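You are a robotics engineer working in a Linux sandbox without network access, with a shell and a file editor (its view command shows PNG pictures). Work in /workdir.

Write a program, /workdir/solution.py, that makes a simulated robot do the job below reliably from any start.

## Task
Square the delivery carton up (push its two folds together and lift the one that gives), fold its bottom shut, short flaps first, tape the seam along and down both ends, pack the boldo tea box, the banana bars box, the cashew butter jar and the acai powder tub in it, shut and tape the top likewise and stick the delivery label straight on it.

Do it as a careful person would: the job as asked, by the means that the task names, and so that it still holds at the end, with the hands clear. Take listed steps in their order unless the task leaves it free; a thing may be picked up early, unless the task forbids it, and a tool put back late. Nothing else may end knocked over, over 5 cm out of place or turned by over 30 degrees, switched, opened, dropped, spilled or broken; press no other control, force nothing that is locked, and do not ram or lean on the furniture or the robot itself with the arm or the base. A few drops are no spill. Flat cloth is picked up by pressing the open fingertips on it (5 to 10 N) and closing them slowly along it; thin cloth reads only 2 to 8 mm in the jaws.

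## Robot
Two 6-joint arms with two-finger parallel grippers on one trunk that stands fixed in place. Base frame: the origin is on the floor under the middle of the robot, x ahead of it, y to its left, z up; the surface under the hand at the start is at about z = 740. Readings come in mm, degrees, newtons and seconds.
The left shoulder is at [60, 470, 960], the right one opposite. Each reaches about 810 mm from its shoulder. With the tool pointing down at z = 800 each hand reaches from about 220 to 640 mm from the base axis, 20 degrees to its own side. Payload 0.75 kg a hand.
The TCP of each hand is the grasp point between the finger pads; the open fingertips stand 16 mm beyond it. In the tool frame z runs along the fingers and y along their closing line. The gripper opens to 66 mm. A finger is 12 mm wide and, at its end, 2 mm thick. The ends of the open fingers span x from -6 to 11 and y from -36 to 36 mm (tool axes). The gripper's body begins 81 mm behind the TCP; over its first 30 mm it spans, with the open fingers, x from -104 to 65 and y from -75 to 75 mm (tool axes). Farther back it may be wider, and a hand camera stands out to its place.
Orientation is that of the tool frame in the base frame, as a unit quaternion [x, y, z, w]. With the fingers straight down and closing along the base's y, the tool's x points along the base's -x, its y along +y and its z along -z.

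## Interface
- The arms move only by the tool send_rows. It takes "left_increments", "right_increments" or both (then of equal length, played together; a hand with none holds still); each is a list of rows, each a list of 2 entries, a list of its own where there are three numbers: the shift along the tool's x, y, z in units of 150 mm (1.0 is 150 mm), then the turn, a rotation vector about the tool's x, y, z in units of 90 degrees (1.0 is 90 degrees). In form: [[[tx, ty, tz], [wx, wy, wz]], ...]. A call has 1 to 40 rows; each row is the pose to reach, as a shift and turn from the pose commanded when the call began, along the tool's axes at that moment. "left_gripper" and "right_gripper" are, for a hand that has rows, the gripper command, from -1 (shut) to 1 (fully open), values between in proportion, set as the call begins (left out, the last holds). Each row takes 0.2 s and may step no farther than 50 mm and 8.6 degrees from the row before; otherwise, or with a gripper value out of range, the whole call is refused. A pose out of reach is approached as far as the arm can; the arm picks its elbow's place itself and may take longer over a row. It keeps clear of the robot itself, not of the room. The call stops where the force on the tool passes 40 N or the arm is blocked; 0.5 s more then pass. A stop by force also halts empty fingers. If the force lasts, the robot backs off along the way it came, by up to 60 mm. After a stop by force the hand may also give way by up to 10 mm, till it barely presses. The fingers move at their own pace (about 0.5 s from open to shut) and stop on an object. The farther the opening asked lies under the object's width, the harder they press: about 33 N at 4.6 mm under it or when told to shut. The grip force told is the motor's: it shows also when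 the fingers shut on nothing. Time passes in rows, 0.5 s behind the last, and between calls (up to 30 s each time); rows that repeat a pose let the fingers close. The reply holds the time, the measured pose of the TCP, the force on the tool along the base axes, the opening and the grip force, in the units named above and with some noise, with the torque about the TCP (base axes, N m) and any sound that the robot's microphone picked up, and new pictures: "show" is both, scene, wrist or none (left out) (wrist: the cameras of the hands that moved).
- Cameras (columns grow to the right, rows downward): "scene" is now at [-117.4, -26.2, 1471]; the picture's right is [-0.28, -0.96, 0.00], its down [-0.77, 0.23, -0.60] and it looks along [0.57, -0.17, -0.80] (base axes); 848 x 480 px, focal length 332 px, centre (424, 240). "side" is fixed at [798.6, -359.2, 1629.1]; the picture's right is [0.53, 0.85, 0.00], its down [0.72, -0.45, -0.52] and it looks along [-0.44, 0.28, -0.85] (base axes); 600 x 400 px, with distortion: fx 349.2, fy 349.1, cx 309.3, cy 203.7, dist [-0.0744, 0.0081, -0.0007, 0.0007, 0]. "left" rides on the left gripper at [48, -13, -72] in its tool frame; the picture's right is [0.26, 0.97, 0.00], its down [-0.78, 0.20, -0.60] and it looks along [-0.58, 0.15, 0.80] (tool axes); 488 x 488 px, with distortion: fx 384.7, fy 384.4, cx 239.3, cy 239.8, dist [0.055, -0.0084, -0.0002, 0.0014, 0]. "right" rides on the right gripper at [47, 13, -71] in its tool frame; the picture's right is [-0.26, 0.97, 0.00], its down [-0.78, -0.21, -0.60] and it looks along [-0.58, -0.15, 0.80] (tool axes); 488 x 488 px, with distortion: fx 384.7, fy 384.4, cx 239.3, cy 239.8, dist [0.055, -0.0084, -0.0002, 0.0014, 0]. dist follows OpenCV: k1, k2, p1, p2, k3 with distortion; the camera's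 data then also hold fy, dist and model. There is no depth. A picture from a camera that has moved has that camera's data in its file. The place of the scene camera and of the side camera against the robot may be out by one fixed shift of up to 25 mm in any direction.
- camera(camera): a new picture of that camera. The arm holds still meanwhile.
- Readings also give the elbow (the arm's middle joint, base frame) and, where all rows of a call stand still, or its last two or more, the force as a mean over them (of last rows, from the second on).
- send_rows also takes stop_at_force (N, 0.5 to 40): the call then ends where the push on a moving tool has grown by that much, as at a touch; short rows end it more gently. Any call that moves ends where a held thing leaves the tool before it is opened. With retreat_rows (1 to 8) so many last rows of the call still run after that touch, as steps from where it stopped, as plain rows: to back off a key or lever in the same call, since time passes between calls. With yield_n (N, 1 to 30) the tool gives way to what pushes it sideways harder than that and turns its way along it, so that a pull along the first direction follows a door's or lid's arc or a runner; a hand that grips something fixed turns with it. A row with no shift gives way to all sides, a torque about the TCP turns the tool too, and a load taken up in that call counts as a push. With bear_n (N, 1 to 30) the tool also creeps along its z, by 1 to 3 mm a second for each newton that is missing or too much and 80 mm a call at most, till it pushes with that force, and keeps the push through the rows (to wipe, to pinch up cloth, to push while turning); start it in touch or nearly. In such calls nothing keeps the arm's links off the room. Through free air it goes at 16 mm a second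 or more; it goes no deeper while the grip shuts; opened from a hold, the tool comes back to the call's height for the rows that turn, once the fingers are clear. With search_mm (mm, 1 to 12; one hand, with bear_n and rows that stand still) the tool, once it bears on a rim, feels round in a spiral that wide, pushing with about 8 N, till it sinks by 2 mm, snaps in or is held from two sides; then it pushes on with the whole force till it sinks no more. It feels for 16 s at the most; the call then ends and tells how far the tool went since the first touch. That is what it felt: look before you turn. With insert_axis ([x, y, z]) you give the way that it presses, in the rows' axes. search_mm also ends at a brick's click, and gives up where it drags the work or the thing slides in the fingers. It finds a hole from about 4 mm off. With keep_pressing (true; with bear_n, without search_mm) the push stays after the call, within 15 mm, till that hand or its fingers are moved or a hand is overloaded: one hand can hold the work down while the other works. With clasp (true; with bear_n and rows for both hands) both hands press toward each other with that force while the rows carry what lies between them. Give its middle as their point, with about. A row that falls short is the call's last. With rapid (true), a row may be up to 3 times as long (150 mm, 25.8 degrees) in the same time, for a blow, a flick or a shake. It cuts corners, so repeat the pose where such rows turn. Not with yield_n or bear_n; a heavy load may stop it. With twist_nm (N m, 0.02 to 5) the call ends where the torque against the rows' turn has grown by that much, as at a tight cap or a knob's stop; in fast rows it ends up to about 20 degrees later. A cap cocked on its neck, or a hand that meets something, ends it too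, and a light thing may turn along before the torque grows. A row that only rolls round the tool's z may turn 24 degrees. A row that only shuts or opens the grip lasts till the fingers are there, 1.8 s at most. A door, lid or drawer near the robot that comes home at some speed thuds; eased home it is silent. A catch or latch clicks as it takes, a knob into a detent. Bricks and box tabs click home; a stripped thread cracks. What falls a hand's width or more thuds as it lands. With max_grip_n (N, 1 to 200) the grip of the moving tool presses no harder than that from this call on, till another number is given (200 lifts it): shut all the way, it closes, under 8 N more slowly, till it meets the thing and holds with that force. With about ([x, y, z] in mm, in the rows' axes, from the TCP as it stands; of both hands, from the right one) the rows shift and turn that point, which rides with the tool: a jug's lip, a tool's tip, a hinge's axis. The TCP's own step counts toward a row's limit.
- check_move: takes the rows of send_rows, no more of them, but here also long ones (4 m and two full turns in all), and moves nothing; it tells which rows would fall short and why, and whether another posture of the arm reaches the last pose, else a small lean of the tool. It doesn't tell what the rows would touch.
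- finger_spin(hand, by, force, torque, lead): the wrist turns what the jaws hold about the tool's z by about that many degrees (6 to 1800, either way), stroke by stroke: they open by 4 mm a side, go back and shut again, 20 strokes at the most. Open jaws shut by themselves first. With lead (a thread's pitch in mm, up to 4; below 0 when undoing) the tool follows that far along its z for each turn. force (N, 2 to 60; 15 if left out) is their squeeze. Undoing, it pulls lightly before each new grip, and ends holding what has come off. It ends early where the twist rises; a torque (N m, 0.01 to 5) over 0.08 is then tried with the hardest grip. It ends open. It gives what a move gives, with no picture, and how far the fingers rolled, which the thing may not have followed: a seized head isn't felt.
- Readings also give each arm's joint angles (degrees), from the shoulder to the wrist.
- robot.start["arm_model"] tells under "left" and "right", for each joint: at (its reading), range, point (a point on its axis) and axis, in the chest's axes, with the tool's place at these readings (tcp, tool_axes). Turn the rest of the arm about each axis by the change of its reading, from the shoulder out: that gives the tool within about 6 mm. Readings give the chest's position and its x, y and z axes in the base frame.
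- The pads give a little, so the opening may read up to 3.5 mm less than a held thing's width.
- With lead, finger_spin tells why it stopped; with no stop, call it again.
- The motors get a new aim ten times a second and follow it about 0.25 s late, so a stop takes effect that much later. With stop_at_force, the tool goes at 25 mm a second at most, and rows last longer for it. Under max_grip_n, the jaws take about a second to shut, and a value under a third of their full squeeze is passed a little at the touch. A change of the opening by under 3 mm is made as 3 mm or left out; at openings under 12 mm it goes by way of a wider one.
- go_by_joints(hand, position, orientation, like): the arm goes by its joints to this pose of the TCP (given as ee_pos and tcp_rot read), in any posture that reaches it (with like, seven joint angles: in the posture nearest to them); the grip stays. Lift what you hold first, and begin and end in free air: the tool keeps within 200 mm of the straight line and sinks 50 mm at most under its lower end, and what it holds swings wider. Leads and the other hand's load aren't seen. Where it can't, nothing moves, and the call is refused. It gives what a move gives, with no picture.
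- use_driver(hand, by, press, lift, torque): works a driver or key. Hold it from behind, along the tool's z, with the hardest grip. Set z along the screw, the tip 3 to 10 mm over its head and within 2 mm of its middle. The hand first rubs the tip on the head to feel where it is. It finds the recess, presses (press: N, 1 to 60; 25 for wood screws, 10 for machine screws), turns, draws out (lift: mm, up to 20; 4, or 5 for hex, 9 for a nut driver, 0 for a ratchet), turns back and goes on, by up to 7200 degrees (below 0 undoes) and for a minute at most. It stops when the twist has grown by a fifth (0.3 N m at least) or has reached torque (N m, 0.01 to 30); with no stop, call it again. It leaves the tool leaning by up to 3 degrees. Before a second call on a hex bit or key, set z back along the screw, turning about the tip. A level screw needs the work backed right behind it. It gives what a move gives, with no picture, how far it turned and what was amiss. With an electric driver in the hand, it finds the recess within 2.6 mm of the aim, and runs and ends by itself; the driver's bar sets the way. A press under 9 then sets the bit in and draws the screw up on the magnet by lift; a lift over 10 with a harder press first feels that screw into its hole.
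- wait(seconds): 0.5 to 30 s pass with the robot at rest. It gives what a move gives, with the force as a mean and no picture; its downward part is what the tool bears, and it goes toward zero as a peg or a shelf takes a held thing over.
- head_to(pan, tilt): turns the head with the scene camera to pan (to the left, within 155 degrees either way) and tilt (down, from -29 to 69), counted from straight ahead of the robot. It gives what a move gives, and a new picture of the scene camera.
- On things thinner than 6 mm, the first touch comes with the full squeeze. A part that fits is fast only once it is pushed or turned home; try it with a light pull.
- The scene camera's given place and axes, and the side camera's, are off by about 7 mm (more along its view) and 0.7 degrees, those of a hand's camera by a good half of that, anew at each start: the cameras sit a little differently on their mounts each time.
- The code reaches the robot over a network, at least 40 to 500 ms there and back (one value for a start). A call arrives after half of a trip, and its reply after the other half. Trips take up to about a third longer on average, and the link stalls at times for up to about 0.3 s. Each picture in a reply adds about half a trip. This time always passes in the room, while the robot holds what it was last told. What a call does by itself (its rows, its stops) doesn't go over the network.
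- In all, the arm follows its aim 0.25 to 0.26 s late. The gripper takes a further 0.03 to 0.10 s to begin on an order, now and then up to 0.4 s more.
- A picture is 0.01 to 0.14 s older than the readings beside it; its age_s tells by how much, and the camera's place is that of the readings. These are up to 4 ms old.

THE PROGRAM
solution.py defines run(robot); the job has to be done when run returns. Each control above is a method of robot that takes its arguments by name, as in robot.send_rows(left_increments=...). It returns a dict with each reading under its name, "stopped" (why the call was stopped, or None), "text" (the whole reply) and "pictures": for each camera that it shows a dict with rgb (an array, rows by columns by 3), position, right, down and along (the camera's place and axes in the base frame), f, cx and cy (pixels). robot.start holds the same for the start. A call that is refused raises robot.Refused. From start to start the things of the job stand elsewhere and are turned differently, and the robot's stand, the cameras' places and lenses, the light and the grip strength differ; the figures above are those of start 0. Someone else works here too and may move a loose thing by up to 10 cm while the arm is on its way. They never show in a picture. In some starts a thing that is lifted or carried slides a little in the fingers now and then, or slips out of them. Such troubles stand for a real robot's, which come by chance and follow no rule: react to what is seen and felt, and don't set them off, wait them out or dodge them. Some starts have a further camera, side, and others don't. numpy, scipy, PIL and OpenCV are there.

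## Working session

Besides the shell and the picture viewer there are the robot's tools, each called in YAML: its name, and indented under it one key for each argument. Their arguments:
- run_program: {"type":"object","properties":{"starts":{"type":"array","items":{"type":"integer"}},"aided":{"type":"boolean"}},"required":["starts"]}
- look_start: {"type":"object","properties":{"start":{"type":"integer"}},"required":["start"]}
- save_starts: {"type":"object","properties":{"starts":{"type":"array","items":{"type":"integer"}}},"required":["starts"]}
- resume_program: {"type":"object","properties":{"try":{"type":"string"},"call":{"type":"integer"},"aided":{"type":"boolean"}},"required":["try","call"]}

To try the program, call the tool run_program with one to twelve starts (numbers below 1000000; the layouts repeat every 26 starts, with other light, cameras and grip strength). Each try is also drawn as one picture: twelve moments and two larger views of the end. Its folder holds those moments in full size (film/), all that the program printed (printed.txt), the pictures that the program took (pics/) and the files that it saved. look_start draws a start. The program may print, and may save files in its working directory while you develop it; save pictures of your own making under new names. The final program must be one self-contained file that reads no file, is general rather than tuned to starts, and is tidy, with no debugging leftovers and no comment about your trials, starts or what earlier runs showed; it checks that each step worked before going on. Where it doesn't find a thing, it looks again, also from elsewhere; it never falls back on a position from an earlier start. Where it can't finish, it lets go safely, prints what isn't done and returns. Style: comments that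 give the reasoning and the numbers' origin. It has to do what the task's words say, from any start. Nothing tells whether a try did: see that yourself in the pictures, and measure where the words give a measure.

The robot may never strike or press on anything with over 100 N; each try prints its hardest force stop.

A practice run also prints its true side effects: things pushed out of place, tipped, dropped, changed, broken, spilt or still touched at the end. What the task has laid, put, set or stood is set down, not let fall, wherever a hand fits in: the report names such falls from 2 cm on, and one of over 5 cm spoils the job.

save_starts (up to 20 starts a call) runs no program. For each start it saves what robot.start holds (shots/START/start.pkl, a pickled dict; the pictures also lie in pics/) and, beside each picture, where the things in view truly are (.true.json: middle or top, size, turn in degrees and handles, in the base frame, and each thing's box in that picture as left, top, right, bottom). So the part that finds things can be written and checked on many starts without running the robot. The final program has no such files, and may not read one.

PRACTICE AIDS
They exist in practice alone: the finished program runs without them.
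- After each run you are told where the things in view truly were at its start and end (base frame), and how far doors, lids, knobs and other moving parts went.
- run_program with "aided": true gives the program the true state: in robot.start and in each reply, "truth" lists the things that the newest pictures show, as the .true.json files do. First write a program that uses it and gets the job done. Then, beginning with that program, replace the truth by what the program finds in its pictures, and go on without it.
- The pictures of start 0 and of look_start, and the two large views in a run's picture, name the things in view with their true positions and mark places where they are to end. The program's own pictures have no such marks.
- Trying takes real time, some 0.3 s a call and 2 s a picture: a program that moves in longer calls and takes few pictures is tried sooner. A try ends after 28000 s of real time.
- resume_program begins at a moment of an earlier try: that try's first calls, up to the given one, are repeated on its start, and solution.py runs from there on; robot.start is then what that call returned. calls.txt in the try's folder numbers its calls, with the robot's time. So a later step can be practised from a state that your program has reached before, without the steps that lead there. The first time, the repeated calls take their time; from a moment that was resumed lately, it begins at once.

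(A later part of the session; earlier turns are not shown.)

```bash
cd /workdir && cat src/10_geom.py src/20_rig.py
```

```text
import itertools
import re

import cv2
import numpy as np
from scipy.optimize import least_squares
from scipy.sparse.csgraph import dijkstra
from scipy.spatial.distance import cdist
from scipy.spatial.transform import Rotation

# Millimetres and degrees throughout; a pose is (position, matrix of axes).
X, Y, Z = np.eye(3)
TABLE = 740.0
HANDS = ("left", "right")


class Trouble(Exception):
    """A step cannot be done, or its check shows that it did not work."""


def vec(*v):
    return np.array(v, float)


def norm(v):
    return float(np.linalg.norm(v))


def unit(v):
    return np.asarray(v, float) / norm(v)


def sin(a):
    return np.sin(np.radians(a))


def cos(a):
    return np.cos(np.radians(a))


def atan2(y, x):
    return np.degrees(np.arctan2(y, x))


def acos(c):
    return np.degrees(np.arccos(np.clip(c, -1, 1)))


def wrap(a, period=360):
    return (a + period / 2) % period - period / 2


def rot_x(a):
    c, s = cos(a), sin(a)
    return np.array([[1, 0, 0], [0, c, -s], [0, s, c]])


def rot_y(a):
    c, s = cos(a), sin(a)
    return np.array([[c, 0, s], [0, 1, 0], [-s, 0, c]])


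def rot_z(a):
    c, s = cos(a), sin(a)
    return np.array([[c, -s, 0], [s, c, 0], [0, 0, 1]])


def turn(v):
    """The matrix of a rotation vector."""
    return cv2.Rodrigues(np.radians(np.asarray(v, float)))[0]


def turn_of(R):
    """The rotation vector of a matrix."""
    return Rotation.from_matrix(R).as_rotvec(degrees=True)


def tool(z, y):
    """Tool axes with the fingers along z, closing as nearly along y as may be."""
    z = unit(z)
    y = unit(y - z * np.dot(y, z))
    return np.column_stack([np.cross(y, z), y, z])


def leaning(toward, lean, roll=0):
    """Tool axes with the fingers leant from straight down toward a level direction.

    Without roll they close in the plane of the lean.
    """
    return tool(toward * sin(lean) - Z * cos(lean), toward * cos(lean) + Z * sin(lean)) @ rot_z(roll)


def tip_at(p, R):
    """The pose that has the middle between the fingertips at p."""
    return p - R[:, 2] * TIP, R


def shifted(pose, by):
    return pose[0] + by, pose[1]


def between(a, b, t):
    return a[0] + (b[0] - a[0]) * t, a[1] @ turn(turn_of(a[1].T @ b[1]) * t)


# ---------------------------------------------------------------- kinematics
# Link lengths and ranges as robot.start["arm_model"] gives them, without the
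# fixed third joint. The left arm counts three of its joints the other way.
SHOULDER = {"left": vec(60, 470, 960), "right": vec(60, -470, 960)}
SENSE = {"left": vec(-1, 1, 1, -1, 1, -1), "right": np.ones(6)}
ELBOW, FOREARM, HAND = vec(60, 0, 300), 300.0, 199.7
LOWEST = vec(-175, -104, 2, -175, -105, -175) + 3
HIGHEST = vec(175, 70, 178, 175, 126, 175) - 3
BENT = 8.0       # rows fall short where the wrist is straighter than this
STRETCH = 585.0  # shoulder to wrist at most; nearer the straight arm's 606, friction reads as 40 N
TIP = 16.0       # the fingertips' stand beyond the TCP


def chain(hand, q):
    """The TCP's pose, and each joint's axis with a point on it."""
    q = q * SENSE[hand]
    waist = rot_z(q[0])
    upper = waist @ rot_y(q[1])
    fore = upper @ rot_y(q[2] - 90)
    rolled = fore @ rot_x(q[3])
    bent = rolled @ rot_y(q[4])
    shoulder = SHOULDER[hand]
    elbow = shoulder + upper @ ELBOW
    wrist = elbow + fore[:, 0] * FOREARM
    axes = np.array([Z, waist[:, 1], waist[:, 1], fore[:, 0], rolled[:, 1], bent[:, 0]])
    pose = wrist + bent[:, 0] * HAND, bent @ rot_x(q[5]) @ rot_y(90)
    return pose, axes * SENSE[hand][:, None], np.array([shoulder, shoulder, elbow, wrist, wrist, wrist])


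def forward(hand, q):
    return chain(hand, q)[0]


def posture(hand, pose, bend=1):
    """The joint angles for a pose with the wrist bent to the side of that sign; None if out of reach."""
    p, R = pose
    d = p - R[:, 2] * HAND - SHOULDER[hand]
    far, upper = norm(d), norm(ELBOW)
    if not 100 < far < STRETCH:
        return None
    crank = atan2(ELBOW[0], ELBOW[2])
    waist = atan2(d[1], d[0])
    lift = atan2(np.hypot(d[0], d[1]), d[2]) - crank \
        - acos((upper ** 2 + far ** 2 - FOREARM ** 2) / (2 * upper * far))
    elbow = 180 + crank - acos((upper ** 2 + FOREARM ** 2 - far ** 2) / (2 * upper * FOREARM))
    M = (rot_z(waist) @ rot_y(lift + elbow - 90)).T @ R @ rot_y(-90)
    s = np.sign(bend)
    q = SENSE[hand] * (waist, lift, elbow, atan2(s * M[1, 0], -s * M[2, 0]), s * acos(M[0, 0]),
                       atan2(s * M[0, 1], s * M[0, 2]))
    return q if np.all(q >= LOWEST) and np.all(q <= HIGHEST) and abs(q[4]) >= BENT else None


def weight_torques(hand, q, load):
    """Gravity's torque on each joint (N m), with rough link masses and a load (kg) at the TCP."""
    (p, R), axes, points = chain(hand, q)
    torques = np.zeros(6)
    for mass, at, joints in ((0.85, points[2], 2), (0.6, points[3], 3),
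                             (0.7, p - 100 * R[:, 2], 6), (load, p, 6)):
        arms = np.cross(at - points[:joints], -Z)
        torques[:joints] += mass * 9.81e-3 * (arms * axes[:joints]).sum(1)
    return torques


# -------------------------------------------------------------------- motion
# How the soft joints miss their aim, fitted to aimed and read joint angles:
# degrees per N m of weight, and the lag by friction, which grows with the
# weight at the shoulder.
SAG = vec(0, 0.16, 0.08, 0.65, 0.27, 0)
LAG = vec(0.14, 0.14, 0.42, 0.25, 0.28, 0.2)
LAG_PER_NM = vec(0, 0.095, 0, 0, 0, 0)
GIVE = vec(0.45, 0.13, 0.13, 0.4, 0.6, 0)  # degrees per N m, from pressing on a table
ROW_MM, ROW_DEG, ROW_JOINT = 45.0, 7.6, 14.0  # a row's limits, less room for that correction
WIDE = 66.0


def split_rows(start, rows):
    """Rows, each a pose for every hand, with more put in where a step is too long."""
    split = [start]
    for row in rows:
        legs = list(zip(split[-1], row))
        parts = 1 + int(max(max(norm(b[0] - a[0]) / 49.5, norm(turn_of(a[1].T @ b[1])) / 8.4) for a, b in legs))
        split += [[between(a, b, (k + 1) / parts) for a, b in legs] for k in range(parts)]
    return split[1:]


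class Arm:
    """One arm's aim, and the command that brings the soft joints there."""

    def __init__(self, hand):
        self.hand = hand
        self.zero = np.zeros(6)  # true joint angles less their readings
        self.way = np.zeros(6)   # which way each joint last moved
        self.trim = np.zeros(6)  # what settling has added to the aim
        self.load = 0.0          # kg in the hand
        self.push = np.zeros(3)  # N that the tool is to press with
        self.q = None            # the joint angles aimed at
        self.sent = None         # the pose that the robot holds as commanded

    @property
    def aim(self):
        return forward(self.hand, self.q)

    def command(self, q):
        self.way = np.clip(self.way + (q - self.q) / 0.2, -1, 1)
        self.trim = self.trim * np.exp(-np.abs(q - self.q).max() / 60)  # it holds for one posture only
        self.q = q
        torques = weight_torques(self.hand, q, self.load)
        lag = (LAG + LAG_PER_NM * np.abs(torques)) * self.way
        (p, _), axes, points = chain(self.hand, q)
        press = GIVE * (np.cross(p - points, self.push) * axes).sum(1) / 1000
        return q + self.trim - self.zero - SAG * torques + lag + press


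class Rig:
    """The robot, moved by true poses in the base frame."""

    def __init__(self, robot):
        self.robot = robot
        self.now = robot.start
        self.arms = {hand: Arm(hand) for hand in HANDS}
        self.heard = []

    def call(self, name, **arguments):
        reply = getattr(self.robot, name)(**arguments)
        if "time_s" in reply:
            self.now = reply
        return reply

    def read_joints(self, hand):
        return np.delete(vec(*self.now[hand + "_joint angles"]), 2)

    def read_pose(self, hand):
        return vec(*self.now[hand + "_ee_pos"]), Rotation.from_quat(self.now[hand + "_tcp_rot"]).as_matrix()

    def joints(self, hand):
        return self.read_joints(hand) + self.arms[hand].zero

    def pose(self, hand):
        """Where the TCP truly is. The read pose is finer than the rounded joint angles."""
        (p, R), (p0, R0) = forward(hand, self.joints(hand)), forward(hand, self.read_joints(hand))
        read = self.read_pose(hand)
        return read[0] + p - p0, R @ R0.T @ read[1]

    def miss(self, hand):
        return self.pose(hand)[0] - self.arms[hand].aim[0]

    def opening(self, hand):
        return self.now[hand + "_opening"]

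    def swing(self, hand, q):
        """Go to a posture by the robot's own joint move, which also crosses a straight wrist."""
        arm = self.arms[hand]
        if arm.q is None:
            arm.q = self.joints(hand)
        before = arm.q, arm.way, arm.trim
        arm.trim, arm.push = np.zeros(6), np.zeros(3)
        command = arm.command(q)
        p, R = forward(hand, command)
        try:
            reply = self.call("go_by_joints", hand=hand, position=p.tolist(),
                              orientation=Rotation.from_matrix(R).as_quat().tolist(),
                              like=np.insert(command, 2, 0).tolist())
        except self.robot.Refused as why:
            arm.q, arm.way, arm.trim = before
            raise Trouble(f"the {hand} arm refuses a joint move: {why}")
        arm.sent = p, R
        if reply["stopped"]:
            self.lose_track([hand], reply["stopped"])

    def lose_track(self, hands, why):
        for hand in hands:
            arm = self.arms[hand]
            arm.q, arm.sent, arm.trim = self.joints(hand), self.read_pose(hand), np.zeros(6)
        raise Trouble(f"a move was stopped: {why}")

    def play(self, tracks, grip=None, push=None, **options):
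        """Send tracks of joint angles, a row each. By hand: grip, openings in mm; push, forces in N."""
        for hand in tracks:
            self.arms[hand].push = (push or {}).get(hand, np.zeros(3))
        rows = [[forward(hand, self.arms[hand].command(q)) for hand, q in zip(tracks, step)]
                for step in zip(*tracks.values())]
        for _ in range(len(rows) // 20 + 8):
            rows = split_rows([self.arms[hand].sent for hand in tracks], rows)
            arguments = {key: value for key, value in options.items() if key != "show" or len(rows) <= 40}
            for hand, poses in zip(tracks, zip(*rows[:40])):
                p0, R0 = self.arms[hand].sent
                arguments[hand + "_increments"] = [
                    [(R0.T @ (p - p0) / 150).tolist(), (turn_of(R0.T @ R) / 90).tolist()] for p, R in poses]
                if grip and hand in grip:
                    arguments[hand + "_gripper"] = float(2 * grip[hand] / WIDE - 1)
            try:
                reply, done = self.call("send_rows", **arguments), 40
            except self.robot.Refused as why:
                for hand in tracks:
                    self.arms[hand].q = self.joints(hand)
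                raise Trouble(f"a move was refused: {why}")
            for hand, pose in zip(tracks, rows[:40][-1]):
                self.arms[hand].sent = self.read_pose(hand) if reply["stopped"] else pose
            # A board that touches both open fingers counts as held, and the call ends when it leaves one.
            loss = re.search(r"row (\d+) \((\w+) hand\): the held thing left", reply["stopped"] or "")
            if loss and not self.arms[loss[2]].load:
                done = max(0, int(loss[1]) - 2)
            elif reply["stopped"] or "out of reach" in reply["text"]:
                self.lose_track(tracks, reply["stopped"] or "a row fell short")
            rows = rows[done:]
            if not rows:
                return reply
        self.lose_track(tracks, "something keeps catching in the fingers")

    def tracks(self, ways, pace=ROW_MM, start=None):
        """Joint angles along straight lines through each hand's poses, the hands in step."""
        q = {hand: (start or {}).get(hand, self.arms[hand].q) for hand in ways}
        tracks = {hand: [] for hand in ways}
        for leg in range(len(next(iter(ways.values())))):
            ends = {hand: (forward(hand, q[hand]), ways[hand][leg]) for hand in ways}
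            mm = pace[leg] if np.ndim(pace) else pace
            rows = max(max(norm(b[0] - a[0]) / mm, norm(turn_of(a[1].T @ b[1])) / ROW_DEG)
                       for a, b in ends.values())
            step = 1 / max(1, np.ceil(rows - 1e-6))
            done = 0.0
            while done < 1 - 1e-6:
                # Near a straight wrist the forearm spins fast, so the row is cut down.
                for share in (1, 0.5, 0.25, 0.12):
                    t = min(1.0, done + step * share)
                    new = {hand: posture(hand, between(*ends[hand], t), q[hand][4]) for hand in ways}
                    if all(new[hand] is not None and np.abs(new[hand] - q[hand]).max() < ROW_JOINT
                           for hand in ways):
                        break
                else:
                    raise Trouble("out of reach: " + ", ".join(
                        f"{hand} {ends[hand][1][0].round()} from {q[hand].round()}" for hand in ways))
                q, done = new, t
                for hand in ways:
                    tracks[hand].append(q[hand])
        return tracks

    def move(self, pace=ROW_MM, rest=0, grip=None, **rest_of):
        """Move left= and right= through a pose or a list of poses; pace is mm a row, or one a leg."""
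        ways = {hand: rest_of.pop(hand) for hand in HANDS if hand in rest_of}
        ways = {hand: way if isinstance(way, list) else [way] for hand, way in ways.items()}
        tracks = self.tracks(ways, pace)
        return self.play({hand: track + track[-1:] * rest for hand, track in tracks.items()}, grip, **rest_of)

    def go(self, hand, way, opening=None, push=None, **options):
        return self.move(grip=None if opening is None else {hand: opening},
                         push=None if push is None else {hand: push}, **{hand: way}, **options)

    def grip(self, rows=3, force=200, **openings):
        """Set openings. The rows give a late gripper time: 0.5 s to begin and 0.5 s to shut."""
        return self.play({hand: [self.arms[hand].q] * rows for hand in openings}, openings, max_grip_n=force)

    def settle(self, *hands, within=1.5):
        """Correct what the joints still miss their aim by. Only for a hand in free air."""
        for _ in range(2):
            off = [hand for hand in hands if norm(self.miss(hand)) > within]
            if not off:
                return
            for hand in off:
                arm = self.arms[hand]
                error = np.clip(arm.q - self.joints(hand), -1.5, 1.5)
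                error[np.abs(error) < 0.12] = 0
                arm.trim = arm.trim + error
                arm.way = np.where(error != 0, np.sign(error), arm.way)
            self.play({hand: [self.arms[hand].q] for hand in off})
```

```bash
cd /workdir && cat src/25_room.py src/30_sight.py src/40_carton.py src/50_gun.py
```

```text
# ------------------------------------------------------------- keeping clear
def hand_spheres():
    """Spheres that fill the hand as the scene camera shows it: x, y, z, radius, and the finger's side."""
    spheres = []
    for side, z in itertools.product((-1, 1), np.arange(14, -78, -9)):
        wide, thick = min(5 + 0.31 * (TIP - z), 27), min(2 + 0.41 * (TIP - z), 27)
        r = min(thick / 2, 7)
        spheres += [(x * (wide - r), side * (thick - r), z, r, side) for x in (-1, 0, 1)]
    spheres += [(x, y, -88, 13, 0) for x in (-15, 15) for y in np.linspace(-66, 66, 9)]  # the rail
    spheres += [(-15, 0, -122, 34, 0), (-55, 0, -125, 18, 0), (-90, 0, -118, 28, 0)]     # motor and bracket
    spheres += [(52, y, -84, 15, 0) for y in (-12, 12)] + [(0, 0, -160, 35, 0)]          # camera and wrist
    return np.array(spheres)


HAND_SPHERES = hand_spheres()
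ROOMY = 20.0  # a gap that covers the errors of sight and of the soft joints in fast moves


def box_gaps(points, boxes):
    """Each point's distance from the nearest box (middle, axes, half sizes); below 0 inside."""
    middle, axes, half = (np.array(part) for part in zip(*boxes))
    out = np.abs((points - middle[:, None]) @ axes) - half[:, None]
    return (np.linalg.norm(np.maximum(out, 0), axis=2) + np.minimum(out.max(2), 0)).min(0)


def rows_between(hand, a, b):
    """Joint angles, a row each, along the straight line in joint space from a to b."""
    poses = [forward(hand, a + (b - a) * t) for t in np.linspace(0, 1, 7)]
    rows = max(np.abs(b - a).max() / ROW_JOINT, *(
        6 * max(norm(v[0] - u[0]) / ROW_MM, norm(turn_of(u[1].T @ v[1])) / ROW_DEG) for u, v in zip(poses, poses[1:])))
    return list(np.linspace(a, b, int(rows) + 2)[1:])


class Way(list):
    """Poses to pass, and the posture in which to begin."""

    def __init__(self, poses, start):
        super().__init__(poses)
        self.start = start


class Room(Rig):
    """The robot among the things that it knows of, each a list of boxes."""

    def __init__(self, robot):
        super().__init__(robot)
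        self.boxes = {"table": [(vec(700, 0, TABLE - 50), np.eye(3), vec(900, 1500, 50))],
                      "platform": [(vec(-112, 0, 742), np.eye(3), vec(300, 700, 100))]}  # as check_move bounds it
        self.held = {hand: np.zeros((0, 5)) for hand in HANDS}  # spheres of what a hand carries
        self.dice = np.random.default_rng(0)

    def spheres(self, hand, q, opening):
        (p, R), _, points = chain(hand, q)
        own = np.vstack([HAND_SPHERES, self.held[hand]])
        links = np.vstack([np.linspace(points[3], points[2], 9), np.linspace(points[2], points[1], 6)[1:-1]])
        return (np.vstack([p + (own[:, :3] + own[:, 4:] * Y * opening / 2) @ R.T, links]),
                np.r_[own[:, 3], np.full(len(links), 38.0)])

    def gauge(self, hand, opening=None, skip=()):
        """A function that tells a posture's gap to the things and the other arm, but for those to skip."""
        opening = self.opening(hand) if opening is None else opening
        boxes = [box for name, group in self.boxes.items() if name not in skip for box in group]
        others = [self.spheres(h, self.arms[h].q, self.opening(h)) for h in HANDS if h != hand and h not in skip]

        def gap(q):
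            points, radii = self.spheres(hand, q, opening)
            gaps = box_gaps(points, boxes)
            for at, size in others:
                gaps = np.minimum(gaps, (cdist(points, at) - size).min(1))
            return (gaps - radii).min()
        return gap

    def judge(self, hand, way, gap):
        """The least gap along a way, and how awkward its postures are."""
        try:
            track = np.array(self.tracks({hand: way}, 25, {hand: way.start})[hand])
        except Trouble:
            return -np.inf, 0
        straight = max(0, 30 - np.abs(track[:, 4]).min()) + max(0, 55 - track[:, 2].min())
        twisted = max(0, np.abs(track[:, [3, 5]]).max() - 155)
        far = np.abs(way.start - self.arms[hand].q).max()
        return min(map(gap, track)), 0.3 * (straight + twisted) + 0.02 * far

    def choose(self, hand, ways, opening=None, skip=(), least=3.0):
        """Of several lists of poses that would do, the one with most room; the earlier, the better liked."""
        best, best_score, gauge = None, -np.inf, self.gauge(hand, opening, skip)
        for (rank, poses), bend in itertools.product(enumerate(ways), (1, -1)):
            if best_score > ROOMY - 0.1 * rank:
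                break
            if all(posture(hand, pose, bend) is not None for pose in poses):
                way = Way(poses, posture(hand, poses[0], bend))
                gap, awkward = self.judge(hand, way, gauge)
                score = min(gap, ROOMY) - awkward - 0.1 * rank
                if gap >= least and score > best_score:
                    best, best_score = way, score
        if best is None:
            raise Trouble(f"the {hand} hand has no room or reach for its next move")
        return best

    def route(self, hand, goal, opening):
        """Rows to a posture: the shortest chain of free joint moves by way of poses above and behind both ends."""
        ends = [self.arms[hand].q, goal]
        gap = self.gauge(hand, max(opening, self.opening(hand)))
        tight = [(forward(hand, q)[0], gap(q)) for q in ends]

        def free(q):
            # An end may lie close to things; the gap has to grow from there.
            p = forward(hand, q)[0]
            return gap(q) >= min(ROOMY, *(g - 2 + 0.12 * norm(p - at) for at, g in tight))

        def passable(a, b):
            steps = 2 + int(np.abs(b - a) @ vec(11, 11, 8, 3, 4, 2) / 25)  # mm a degree, each joint
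            return all(map(free, self.dice.permutation(np.linspace(a, b, steps))))

        nodes = list(ends)
        for q, back, up in itertools.product(ends, (0, 50, 130), (0, 50, 130, 250)):
            p, R = forward(hand, q)
            nodes.append(posture(hand, (p - back * R[:, 2] + up * Z, R), q[4]) if back or up else None)
        for t in self.dice.random(80):
            q = ends[0] + (goal - ends[0]) * t + self.dice.normal(vec(0, -15, -10, 0, 0, 0), 20)
            nodes.append(np.clip(q, LOWEST + 10, HIGHEST - 10))
        if ends[0][4] * goal[4] < 0:
            nodes += [np.r_[q[:4], bend, q[5]] for q in nodes[-40:] for bend in (-BENT - 2, BENT + 2)]
        nodes = np.array(ends + [q for q in nodes[2:] if q is not None and abs(q[4]) >= BENT and free(q)])
        scaled = nodes * vec(2, 2, 1.7, 1, 1, 1)
        cost, passed = cdist(scaled, scaled) + 5, set()
        # The wrist goes over to its other side only by a short step of that joint alone.
        rest = np.delete(nodes, 4, 1)
        cost[(np.outer(nodes[:, 4], nodes[:, 4]) < 0) & (cdist(rest, rest) > 0)] = np.inf
        cost[(np.outer(nodes[:, 4], nodes[:, 4]) < -(BENT + 3) ** 2)] = np.inf
        for _ in range(300):
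            length, before = dijkstra(cost, indices=1, return_predecessors=True)
            if np.isinf(length[0]):
                break
            path = [0]
            while path[-1] != 1:
                path.append(before[path[-1]])
            for a, b in zip(path, path[1:]):
                if (a, b) not in passed and not passable(nodes[a], nodes[b]):
                    cost[a, b] = cost[b, a] = np.inf
                    break
                passed.add((a, b))
            else:
                rows = [q for a, b in zip(path, path[1:]) for q in rows_between(hand, nodes[a], nodes[b])]
                return [q for q in rows if abs(q[4]) >= BENT]
        raise Trouble(f"the {hand} arm finds no free way")

    def travel(self, grip=None, **options):
        """Take left= and right= through free air to where their ways begin, together where they keep apart."""
        ways = {hand: options.pop(hand) for hand in list(options) if hand in HANDS}
        tracks = {hand: self.route(hand, way.start, (grip or {}).get(hand, 0)) for hand, way in ways.items()}
        rows = max(map(len, tracks.values()))
        tracks = {hand: track + track[-1:] * (rows - len(track)) for hand, track in tracks.items()}
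        over = [hand for hand in ways if ways[hand].start[4] * self.arms[hand].q[4] < 0]

        def apart(*step):
            (a, r), (b, s) = (self.spheres(hand, q, WIDE) for hand, q in zip(tracks, step))
            return (cdist(a, b) - s - r[:, None]).min() > ROOMY

        if len(ways) == 2 and (over or not all(map(apart, *tracks.values()))):
            return [self.travel(grip, **{hand: way}, **options) for hand, way in ways.items()][-1]
        for hand in over:
            row = next(k for k, q in enumerate(tracks[hand]) if q[4] * self.arms[hand].q[4] < 0)
            self.play({hand: tracks[hand][:row] or [self.arms[hand].q]}, grip)
            tracks[hand] = tracks[hand][row:]
            self.swing(hand, tracks[hand][0])
        return self.play(tracks, grip, **options)


# --------------------------------------------------------------- calibration
# What is unknown at a start, with its likely size: for each arm the six joints'
# zeros, and for each camera its shift and turn along its own axes.
DOUBT = {"left": vec(1, 1, 1, 2, 2, 2, 3, 3, 6, 0.5, 0.5, 0.5), "scene": vec(*[1] * 6, 15, 15, 18, 0.7, 0.7, 0.7)}
DOUBT["right"] = DOUBT["left"]
# Postures that look at the table's far middle, picked from many so that the zeros come out surest.
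TOUR = {"left": [(27, 29, 66, 64, 66, 26), (27, 19, 73, 32, 87, 3), (56, 45, 61, -38, 47, 7),
                 (74, 50, 60, -83, 70, -112), (93, -25, 146, -54, 73, 28), (92, -35, 150, -106, 51, -97),
                 (3, -40, 140, -97, -64, -139), (5, 0, 148, -79, -76, 147), (74, 42, 65, 104, -61, 47),
                 (77, 43, 67, 132, -65, -125)],
        "right": [(-29, -25, 141, 59, 86, -41), (-40, -23, 146, 72, 97, -21), (35, 18, 77, 41, 46, 93),
                  (55, 47, 58, -52, 93, 10), (64, 36, 63, -59, 74, -77), (100, -17, 133, -93, 76, -80),
                  (93, -17, 156, -60, 83, 47), (-18, 10, 113, -121, -83, 133), (83, -43, 157, 72, -53, 70),
                  (60, 42, 63, 140, -67, -79)]}


class View:
    """A picture and its camera, whose given place is corrected by the calibration."""

    def __init__(self, name, picture, joints):
        self.name, self.rgb, self.joints = name, picture["rgb"], joints
        axes = np.column_stack([picture[axis] for axis in ("right", "down", "along")])
        self.given = vec(*picture["position"]), Rotation.from_matrix(axes).as_matrix()
        self.eye, self.axes = self.given
        self.focal = vec(picture["f"], picture.get("fy", picture["f"]))
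        self.centre = vec(picture["cx"], picture["cy"]) - 0.5  # counted from the first pixel's middle
        self.dist = vec(*picture.get("dist", np.zeros(5)))

    def correct(self, errors):
        zero, shift, tilt = np.split(errors[self.name], (6, 9))
        self.eye, self.axes = self.given[0] + self.given[1] @ shift, self.given[1] @ turn(tilt)
        if self.name in HANDS:
            q = self.joints[self.name]
            (p0, R0), (p, R) = forward(self.name, q), forward(self.name, q + zero)
            self.eye, self.axes = p + R @ R0.T @ (self.eye - p0), R @ R0.T @ self.axes
        return self

    def project(self, points):
        d = (points - self.eye) @ self.axes
        x, y = np.moveaxis(np.clip(d[..., :2] / np.maximum(d[..., 2:], 1), -1.6, 1.6), -1, 0)
        k1, k2, p1, p2, k3 = self.dist
        r = x * x + y * y
        s = 1 + r * (k1 + r * (k2 + r * k3)) + 2 * (p1 * y + p2 * x)
        return np.stack([x * s + p2 * r, y * s + p1 * r], -1) * self.focal + self.centre

    def rays(self, pixels):
        xy = cv2.undistortPoints(((pixels - self.centre) / self.focal)[:, None], np.eye(3), self.dist)[:, 0]
        rays = np.c_[xy, np.ones(len(xy))] @ self.axes.T
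        return rays / np.linalg.norm(rays, axis=1, keepdims=True)


def skew_of(a, b, base):
    """By what angle two rays, from cameras a base apart, miss each other."""
    u, v = np.cross(base, a), np.cross(base, b)
    return np.degrees((u * b).sum(-1) / np.sqrt((u * u).sum(-1) + (v * v).sum(-1) + 1e-9))


def calibrate(views):
    """The errors (as in DOUBT) at which the rays to like spots in the pictures meet, and how many do by view."""
    sift, spots, looks = cv2.SIFT_create(2500, contrastThreshold=0.015), [], []
    for view in views:
        keys, look = sift.detectAndCompute(cv2.cvtColor(view.rgb, cv2.COLOR_RGB2GRAY), None)
        spots.append(view.rays(np.array([key.pt for key in keys]) - 0.25) @ view.axes)  # SIFT's own shift
        looks.append(np.sqrt(look / (look.sum(1, keepdims=True) + 1e-9)))

    def errors_of(x):
        return {name: part * DOUBT[name] for name, part in zip(DOUBT, x.reshape(3, -1))}

    def pairs_within(limit):
        for (i, a), (j, b) in itertools.combinations(enumerate(views), 2):
            u, v, base = spots[i] @ a.axes.T, spots[j] @ b.axes.T, unit(b.eye - a.eye)
            # Rays that meet lie in one plane with the base and draw together ahead.
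            may = (np.abs(np.cross(base, u) @ v.T) < sin(limit)) & ((u @ base)[:, None] - v @ base > -sin(limit))
            like = np.where(may, looks[i] @ looks[j].T, 0)
            rows, best = np.arange(len(u)), like.argmax(1)
            first, mutual = like[rows, best], like.argmax(0)[best] == rows
            like[rows, best] = 0
            good = mutual & (1 - first < 0.55 * (1 - np.maximum(like.max(1), 0.85)))
            good &= np.linalg.norm(spots[i] - spots[j][best], axis=1) > 0.02  # the fingers ride along
            if good.sum() >= 8:
                keep = rows[good][np.argsort(-first[good])[:120]]
                yield i, j, spots[i][keep], spots[j][best[keep]]

    def skews(x):
        placed = [view.correct(errors_of(x)) for view in views]
        return [skew_of(u @ placed[i].axes.T, v @ placed[j].axes.T, placed[j].eye - placed[i].eye)
                for i, j, u, v in pairs]

    x = np.zeros(36)
    for limit, scales in ((14, (3, 1.5, 0.7, 0.3, 0.15)), (1.2, (0.15, 0.06))):
        pairs = list(pairs_within(limit))
        if len(pairs) < len(views):
            raise Trouble("the cameras see too little in common")
        for scale in np.repeat(scales, 4):
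            r = np.concatenate(skews(x))
            J = np.column_stack([(np.concatenate(skews(x + step)) - r) / 1e-3 for step in np.eye(36) * 1e-3])
            weights = 0.3 / scale ** 2 / (1 + (r / scale) ** 2) ** 2
            x = x - np.linalg.solve(J.T * weights @ J + np.eye(36), J.T @ (weights * r) + x)
    met = np.zeros(len(views), int)
    for (i, j, _, _), r in zip(pairs, skews(x)):
        met[[i, j]] += (np.abs(r) < 0.1).sum()
    return errors_of(x), met


# ---------------------------------------------------------------- the carton
# Its measures, taken from pictures: the creases lie on the inner faces, and the
# short flaps hinge one board lower so that the long ones close over them.
LONG, SHORT, HIGH, BOARD, FLAP, SLOT = 220.0, 150.0, 101.0, 3.5, 76.0, 3.0


def carton_boxes(middle, axes, near=(0, 0), far=(0, 0)):
    """The squared carton's boards. Axes: along the seam, across it, out of the near end.

    near and far: how far the short and the long flaps of each end are folded in.
    """
    boxes = []
    for quarter in range(4):
        wall = axes @ rot_z(90 * quarter)
        long = quarter % 2
        out, wide = ((SHORT, LONG) if long else (LONG, SHORT))
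        at = middle + wall[:, 0] * (out + BOARD) / 2
        boxes.append((at, wall, vec(BOARD, wide, HIGH) / 2))
        for end, angles in ((wall, near), (wall @ rot_x(180), far)):
            flap = end @ rot_y(-angles[long])
            hinge = at + end[:, 2] * (HIGH / 2 - BOARD * (1 - long))
            boxes.append((hinge + flap[:, 2] * FLAP / 2, flap, vec(BOARD, wide - 2 * SLOT, FLAP) / 2))
    return boxes


# -------------------------------------------------------------- the tape gun
# Measured in pictures, in the gun's axes: from the handle toward the nose,
# toward the blade's side, and up the roll's axis. The origin is where the hand
# grips, on the handle next to the roll, so that the weight has little lever.
ROLL, ROLL_R = vec(80, 27, 0), 53.5
ROLLER, ROLLER_R = vec(185.5, -31.5, 0), 13.0
BLADE = vec(176, -1, 0)
HANDLE_END = vec(-109, 0, 0)
GUN_HALF = 29.0
GUN_TO_TOOL = np.diag([1.0, -1, -1])  # this way round the wrist's roll is in mid-range while taping


def gun_boxes(p, axes):
    parts = [(ROLL, a, vec(ROLL_R, 0.42 * ROLL_R, GUN_HALF)) for a in (0, 45, 90, 135)]
    parts += [(vec(-44, 0, 0), 0, vec(65, 10, 14)), (vec(160, -9, 0), -35, vec(48, 19, GUN_HALF))]
    return [(p + axes @ at, axes @ rot_z(a), half) for at, a, half in parts]


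def gun_spheres():
    """The held gun, in the tool frame."""
    outline = [ROLL + rot_z(a) @ X * (ROLL_R - 13) for a in range(0, 360, 30)]
    outline += [*np.linspace(ROLLER, ROLL, 6)[:4], *np.linspace(HANDLE_END + 10 * X, -25 * X, 5)]
    return np.array([(*GUN_TO_TOOL @ (p + Z * z), 13, 0) for p in outline for z in (-16, 16)])
```

```bash
cd /workdir && cat dev/dbg.py mk.sh dry.py pr.sh sh.py dev/tail.py
```

```text
# ================= development only
import os,pickle,signal,sys,threading,time,base64,zlib,traceback
np.set_printoptions(precision=1, suppress=True, linewidth=170)
def watchdog(seconds):
    def bite():
        threading.Event().wait(seconds); log('WATCHDOG'); os._exit(3)
    threading.Thread(target=bite,daemon=True).start(); signal.alarm(int(seconds)+30)
T0=time.time()
def log(*a):
    with open('log.txt','a') as f: print(*a,file=f)
TRUTH={}
def tsum(r,tag=''):
    T={t['name'].replace('delivery carton','C').strip():t for t in r.get('truth') or []}
    s='  TRUE '+str(tag)+' '
    if 'C inside' in T: s+='in%s y%s '%(T['C inside']['top'],T['C inside']['yaw'])
    if 'C' in T: s+='C%s y%s tilt%s '%(T['C']['centre'],T['C']['yaw'],T['C']['tilt'])
    for w in('left','right'):
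        if 'C %s wall'%w in T: s+='W=%d '%(T['C %s wall'%w]['now']); break
    for e in('bottom','top'):
        s+=e[0].upper()+':'+','.join(w[0]+(str(int(T['C %s %s flap'%(w,e)]['now'])) if 'C %s %s flap'%(w,e) in T else '?') for w in('left','right','front','back'))+' '
    log(s.replace('.0','')); return T
CALLS=[0]; RIG=[]; DRY=globals().get('DRY',False)
_call=Rig.call
def call(self,name,**a):
    r=_call(self,name,**a); CALLS[0]+=1
    odd=[l for l in r['text'].split('\n') if l and not l.startswith(('left_','right_','time_s','chest','head pan','taken','left joints allow','right joints allow'))]
    if odd or r['stopped']: log('  !',CALLS[0],name,odd,r['stopped'])
    for t in r.get('truth') or []: TRUTH[t['name']]=t
    if not DRY and 'time_s' in r:
        with open('joints.pkl','ab') as f: pickle.dump({h:dict(vars(self.arms[h]),read=self.read_pose(h),rq=self.read_joints(h),F=r[h+'_ft_force'],M=r[h+'_moment'],moved=h+'_increments' in a,call=CALLS[0]) for h in HANDS},f)
    return r
Rig.call=call
def I(v): return str(np.round(v).astype(int).tolist()).replace(' ','')
def rep(rig,*hands,tag=''):
    for h in hands:
        p,R=rig.pose(h)
        log(' ',tag,h[0].upper(),'#%d t%.0f'%(CALLS[0],rig.now['time_s']),'miss',I(rig.miss(h)),'F',I(rig.now[h+'_ft_force']),'o',rig.opening(h))
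def save(name,rig,**more):
    pickle.dump(dict(calls=CALLS[0],arms={h:a.__dict__ for h,a in rig.arms.items()},more=more,truth=TRUTH,boxes=rig.boxes),open('ck_%s.pkl'%name,'wb')); log('== checkpoint',name,'call',CALLS[0],'t',rig.now['time_s'],'real',round(time.time()-T0))
def begin(robot,limit=900):
    watchdog(limit); rig=Room(robot); more={}; RIG[:]=[rig]
    for t in robot.start.get('truth') or []: TRUTH[t['name']]=t
    if 'RESUME' in globals():
        d=pickle.loads(zlib.decompress(base64.b64decode(RESUME))); CALLS[0]=d['calls']; more=d['more']; TRUTH.update(d['truth']); rig.boxes=d.get('boxes',rig.boxes)
        for h in HANDS: rig.arms[h].__dict__.update(d['arms'][h])
        for h in HANDS:
            if not DRY and np.abs(rig.joints(h)-rig.arms[h].q).max()>6: log('RESYNC',h); rig.arms[h].q=None; rig.swing(h,rig.joints(h)+vec(0,-2,0,0,0,0))
    else:
        rig.arms['left'].zero=vec(0.45,0.07,0.29,-1.91,0.44,-0.3); rig.arms['right'].zero=vec(-0.29,0.12,0,1.63,0.19,-0.5)
        for h in HANDS: rig.swing(h,rig.joints(h)+vec(0,-2,-2,0,4,0))
    return rig,more
def tips(rig,tag,C=np.zeros(3),e=X):
    o=[]; n=np.cross(Z,e)
    for h in HANDS:
        p,R=rig.pose(h); t=p+R[:,2]*TIP-C; o+=[h[0],vec(t@e,t@n,t[2]),vec(*rig.now[h+'_ft_force']).round()]
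    log(tag,CALLS[0],*o)
CAM={'left':(vec(48,-13,-72),vec(-.58,.15,.80)),'right':(vec(47,13,-71),vec(-.58,-.15,.80))}
def view(rig,hand,eye,target):
    c,a=CAM[hand]; d=unit(target-eye); Rs=[turn(d*roll)@tool(d,Y+.01*X)@tool(a,Y).T for roll in range(0,360,10)]
    rig.travel(**{hand:rig.choose(hand,[[(eye-R@c,R)] for R in Rs])},show='wrist'); return shot(rig,hand)
def shot(rig,hand,r=None):
    c=dict((r or rig.now)['pictures'][hand]); (p,R),(p0,R0)=rig.pose(hand),rig.read_pose(hand); M=R@R0.T
    c['position']=p+M@(vec(*c['position'])-p0)
    for k in('right','down','along'): c[k]=M@vec(*c[k])
    return c
def gunpose(roller,T,h,off=vec(185.5,-31.5,0)):
    u=-(T*cos(h)+Z*sin(h)); a=np.cross(Z,T); w=np.cross(a,u)
    return roller-u*off[0]-w*off[1]-a*off[2],np.column_stack([u,w,a])@GUN_TO_TOOL
def gtrue(rig,tag=''):
    t=[t for t in rig.now.get('truth') or [] if 'gun' in t['name']]; p,R=rig.pose('right')
    log('  GUN',tag,[(R.T@(vec(*t['centre'])-p),R.T@(vec(*t['handles'][0])-p)) for t in t],[t for t in rig.now.get('truth') or [] if 'tape' in t['name'] and 'gun' not in t['name']])
def true_room(rig):
    for n,t in TRUTH.items():
        if 'size' in t and 'centre' in t and 'carton' not in n and 'gun' not in n: rig.boxes[n]=[(vec(*t['centre']),rot_z(t['yaw']),vec(*t['size'])/2)]
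_choose=Room.choose
def choose(self,hand,ways,opening=None,skip=(),least=3.0):
    ways=list(ways); g=self.gauge(hand,opening,skip)
    try: w=_choose(self,hand,ways,opening,skip,least)
    except Trouble:
        if QUIET[0]: raise
        W=[Way(w,posture(hand,w[0],b)) for w in ways for b in(1,-1) if all(posture(hand,p,b) is not None for p in w)]
        J=[self.judge(hand,w,g)[0] for w in W]; log('  gaps',hand,len(W),'of',len(ways),np.round(sorted(J)[-8:]))
        if J and max(J)>-1e9: why(self,hand,W[int(np.argmax(J))],opening,skip)
        else: log(['x' if posture(hand,p) is None else posture(hand,p).round() for p in ways[0]])
        raise
    if DRY: log('  chose',hand,[i for i,v in enumerate(ways) if v[0] is w[0] and v[-1] is w[-1]],'of',len(ways),'gap %.0f'%self.judge(hand,w,g)[0],w.start.round())
    return w
Room.choose=choose; QUIET=[False]
def goto(rig,hand,*poses,**k): return rig.travel(**{hand:rig.choose(hand,[[p] for p in poses],least=-5)},**k)
def why(rig,hand,w,opening=None,skip=()):
    names=[n for n in list(rig.boxes)+list(HANDS) if n not in skip and n!=hand]; rig.boxes['_']=[(vec(0,0,-1e4),np.eye(3),vec(1,1,1))]
    for n in names:
        g=rig.gauge(hand,opening,[m for m in list(rig.boxes)+list(HANDS) if m not in(n,'_')]); v=vec(*[g(posture(hand,p,w.start[4])) for p in w])
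        if v.min()<10: log('   ',n,v.round())
    del rig.boxes['_']
GUN0=(vec(471,-591,769)+rot_z(13)@vec(-45,-18,0),rot_z(13))

def true_front():
    """middle of the front wall's inner face, and axes (toward its right end, inward, toward the bottom)"""
    T=TRUTH; b,t=T['delivery carton front bottom flap'],T['delivery carton front top flap']
    e=-unit(b['axis']); C=vec(*b['pivot'])+np.cross(Z,e)*50.5; C[2]=740
    return C,unit(e*[1,1,0])
#!/bin/sh
# mk.sh "experiment.py ..." [checkpoint.pkl]
cd /workdir; cat src/*.py dev/dbg.py $1 dev/tail.py > solution.py
if [ -n "$2" ]; then python3 -c "
import base64,zlib,pickletools,re
b=open('$2','rb').read(); open('solution.py','a').write('\nRESUME=%r\n'%base64.b64encode(zlib.compress(b)))"; grep "checkpoint $(basename $2 .pkl | cut -c4-) " $(dirname $2)/log.txt; fi
python3 -m py_compile solution.py
#!/usr/bin/env python3
"""dry.py [start]: runs solution.py on an ideal fake robot (no physics) to catch planning errors"""
import sys,os,pickle,json,glob,numpy as np
s=int(sys.argv[1]) if len(sys.argv)>1 else 0
G={'__name__':'sol','DRY':True}; exec(compile(open('/workdir/solution.py').read(),'solution.py','exec'),G)
os.makedirs('/tmp/dry',exist_ok=True); os.chdir('/tmp/dry'); open('log.txt','w').close()
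class Fake:
    class Refused(Exception): pass
    def __init__(self):
        self.start=pickle.load(open(f'/workdir/shots/{s}/start.pkl','rb'))
        self.start['truth']=[t for f in glob.glob(f'/workdir/shots/{s}/pics/*.true.json') for t in json.load(open(f))['things']]; self.t=0
    def __getattr__(self,name):
        def f(**a):
            r=dict(self.start,truth=[],text='',stopped=None); rig=G['RIG'][0]
            self.t+=.8+.2*len(a.get('left_increments') or a.get('right_increments') or [])+a.get('seconds',0)
            for h in G['HANDS']:
                if h+'_gripper' in a: self.start[h+'_opening']=r[h+'_opening']=33*(a[h+'_gripper']+1)
                if rig.arms[h].q is None: continue
                q=rig.arms[h].q-rig.arms[h].zero; p,R=G['forward'](h,q)
                r[h+'_ee_pos']=p; r[h+'_tcp_rot']=G['Rotation'].from_matrix(R).as_quat(); r[h+'_joint angles']=np.insert(q,2,0)
            r['time_s']=self.t; return r
        return f
for n in('rep','tips','tsum','gtrue'): G[n]=lambda *a,**k:None
G['run'](Fake()); print(open('log.txt').read())
#!/bin/sh
cat $(ls -d /workdir/runs/* | sort -V | tail -1)/log.txt
#!/usr/bin/env python3
"""sh.py pattern [cols] [scale] [crop x0,y0,x1,y1] : montage of the last run's pictures -> v/a.png"""
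import sys,glob,os,cv2,numpy as np
sys.path.insert(0,'/workdir/dev'); from vis import grid
run=os.environ.get('RUN') or sorted(glob.glob('/workdir/runs/*'),key=lambda d:int(os.path.basename(d).split('_')[0]))[-1]
fs=[]
for p in sys.argv[1].split(','): fs+=sorted(glob.glob(f'{run}/pics/{p}.png'))
n=int(sys.argv[2]) if len(sys.argv)>2 else 4; k=float(sys.argv[3]) if len(sys.argv)>3 else 1
ims=[]
for f in fs:
    a=cv2.imread(f)
    if len(sys.argv)>4 and ('scene' in f or 'side' in f): x0,y0,x1,y1=map(int,sys.argv[4].split(',')); a=a[y0:y1,x0:x1]
    if 'left' in f or 'right' in f: a=a[::-1,::-1]
    a=cv2.resize(a,None,fx=k,fy=k,interpolation=cv2.INTER_CUBIC if k>1 else cv2.INTER_AREA)
    cv2.putText(a,os.path.basename(f)[:-4],(4,14),0,.5,(255,0,255),1); ims.append(a)
cv2.imwrite('/workdir/v/a.png',grid(ims,min(n,len(ims)))); print(run,len(ims))

_run=run
def run(robot):
    try: _run(robot)
    except Exception: log(''.join(traceback.format_exc().splitlines(True)[-1:]+[l for l in traceback.format_exc().splitlines(True) if "File" in l][-5:]))
    log('END calls',CALLS[0],'real',round(time.time()-T0))
```

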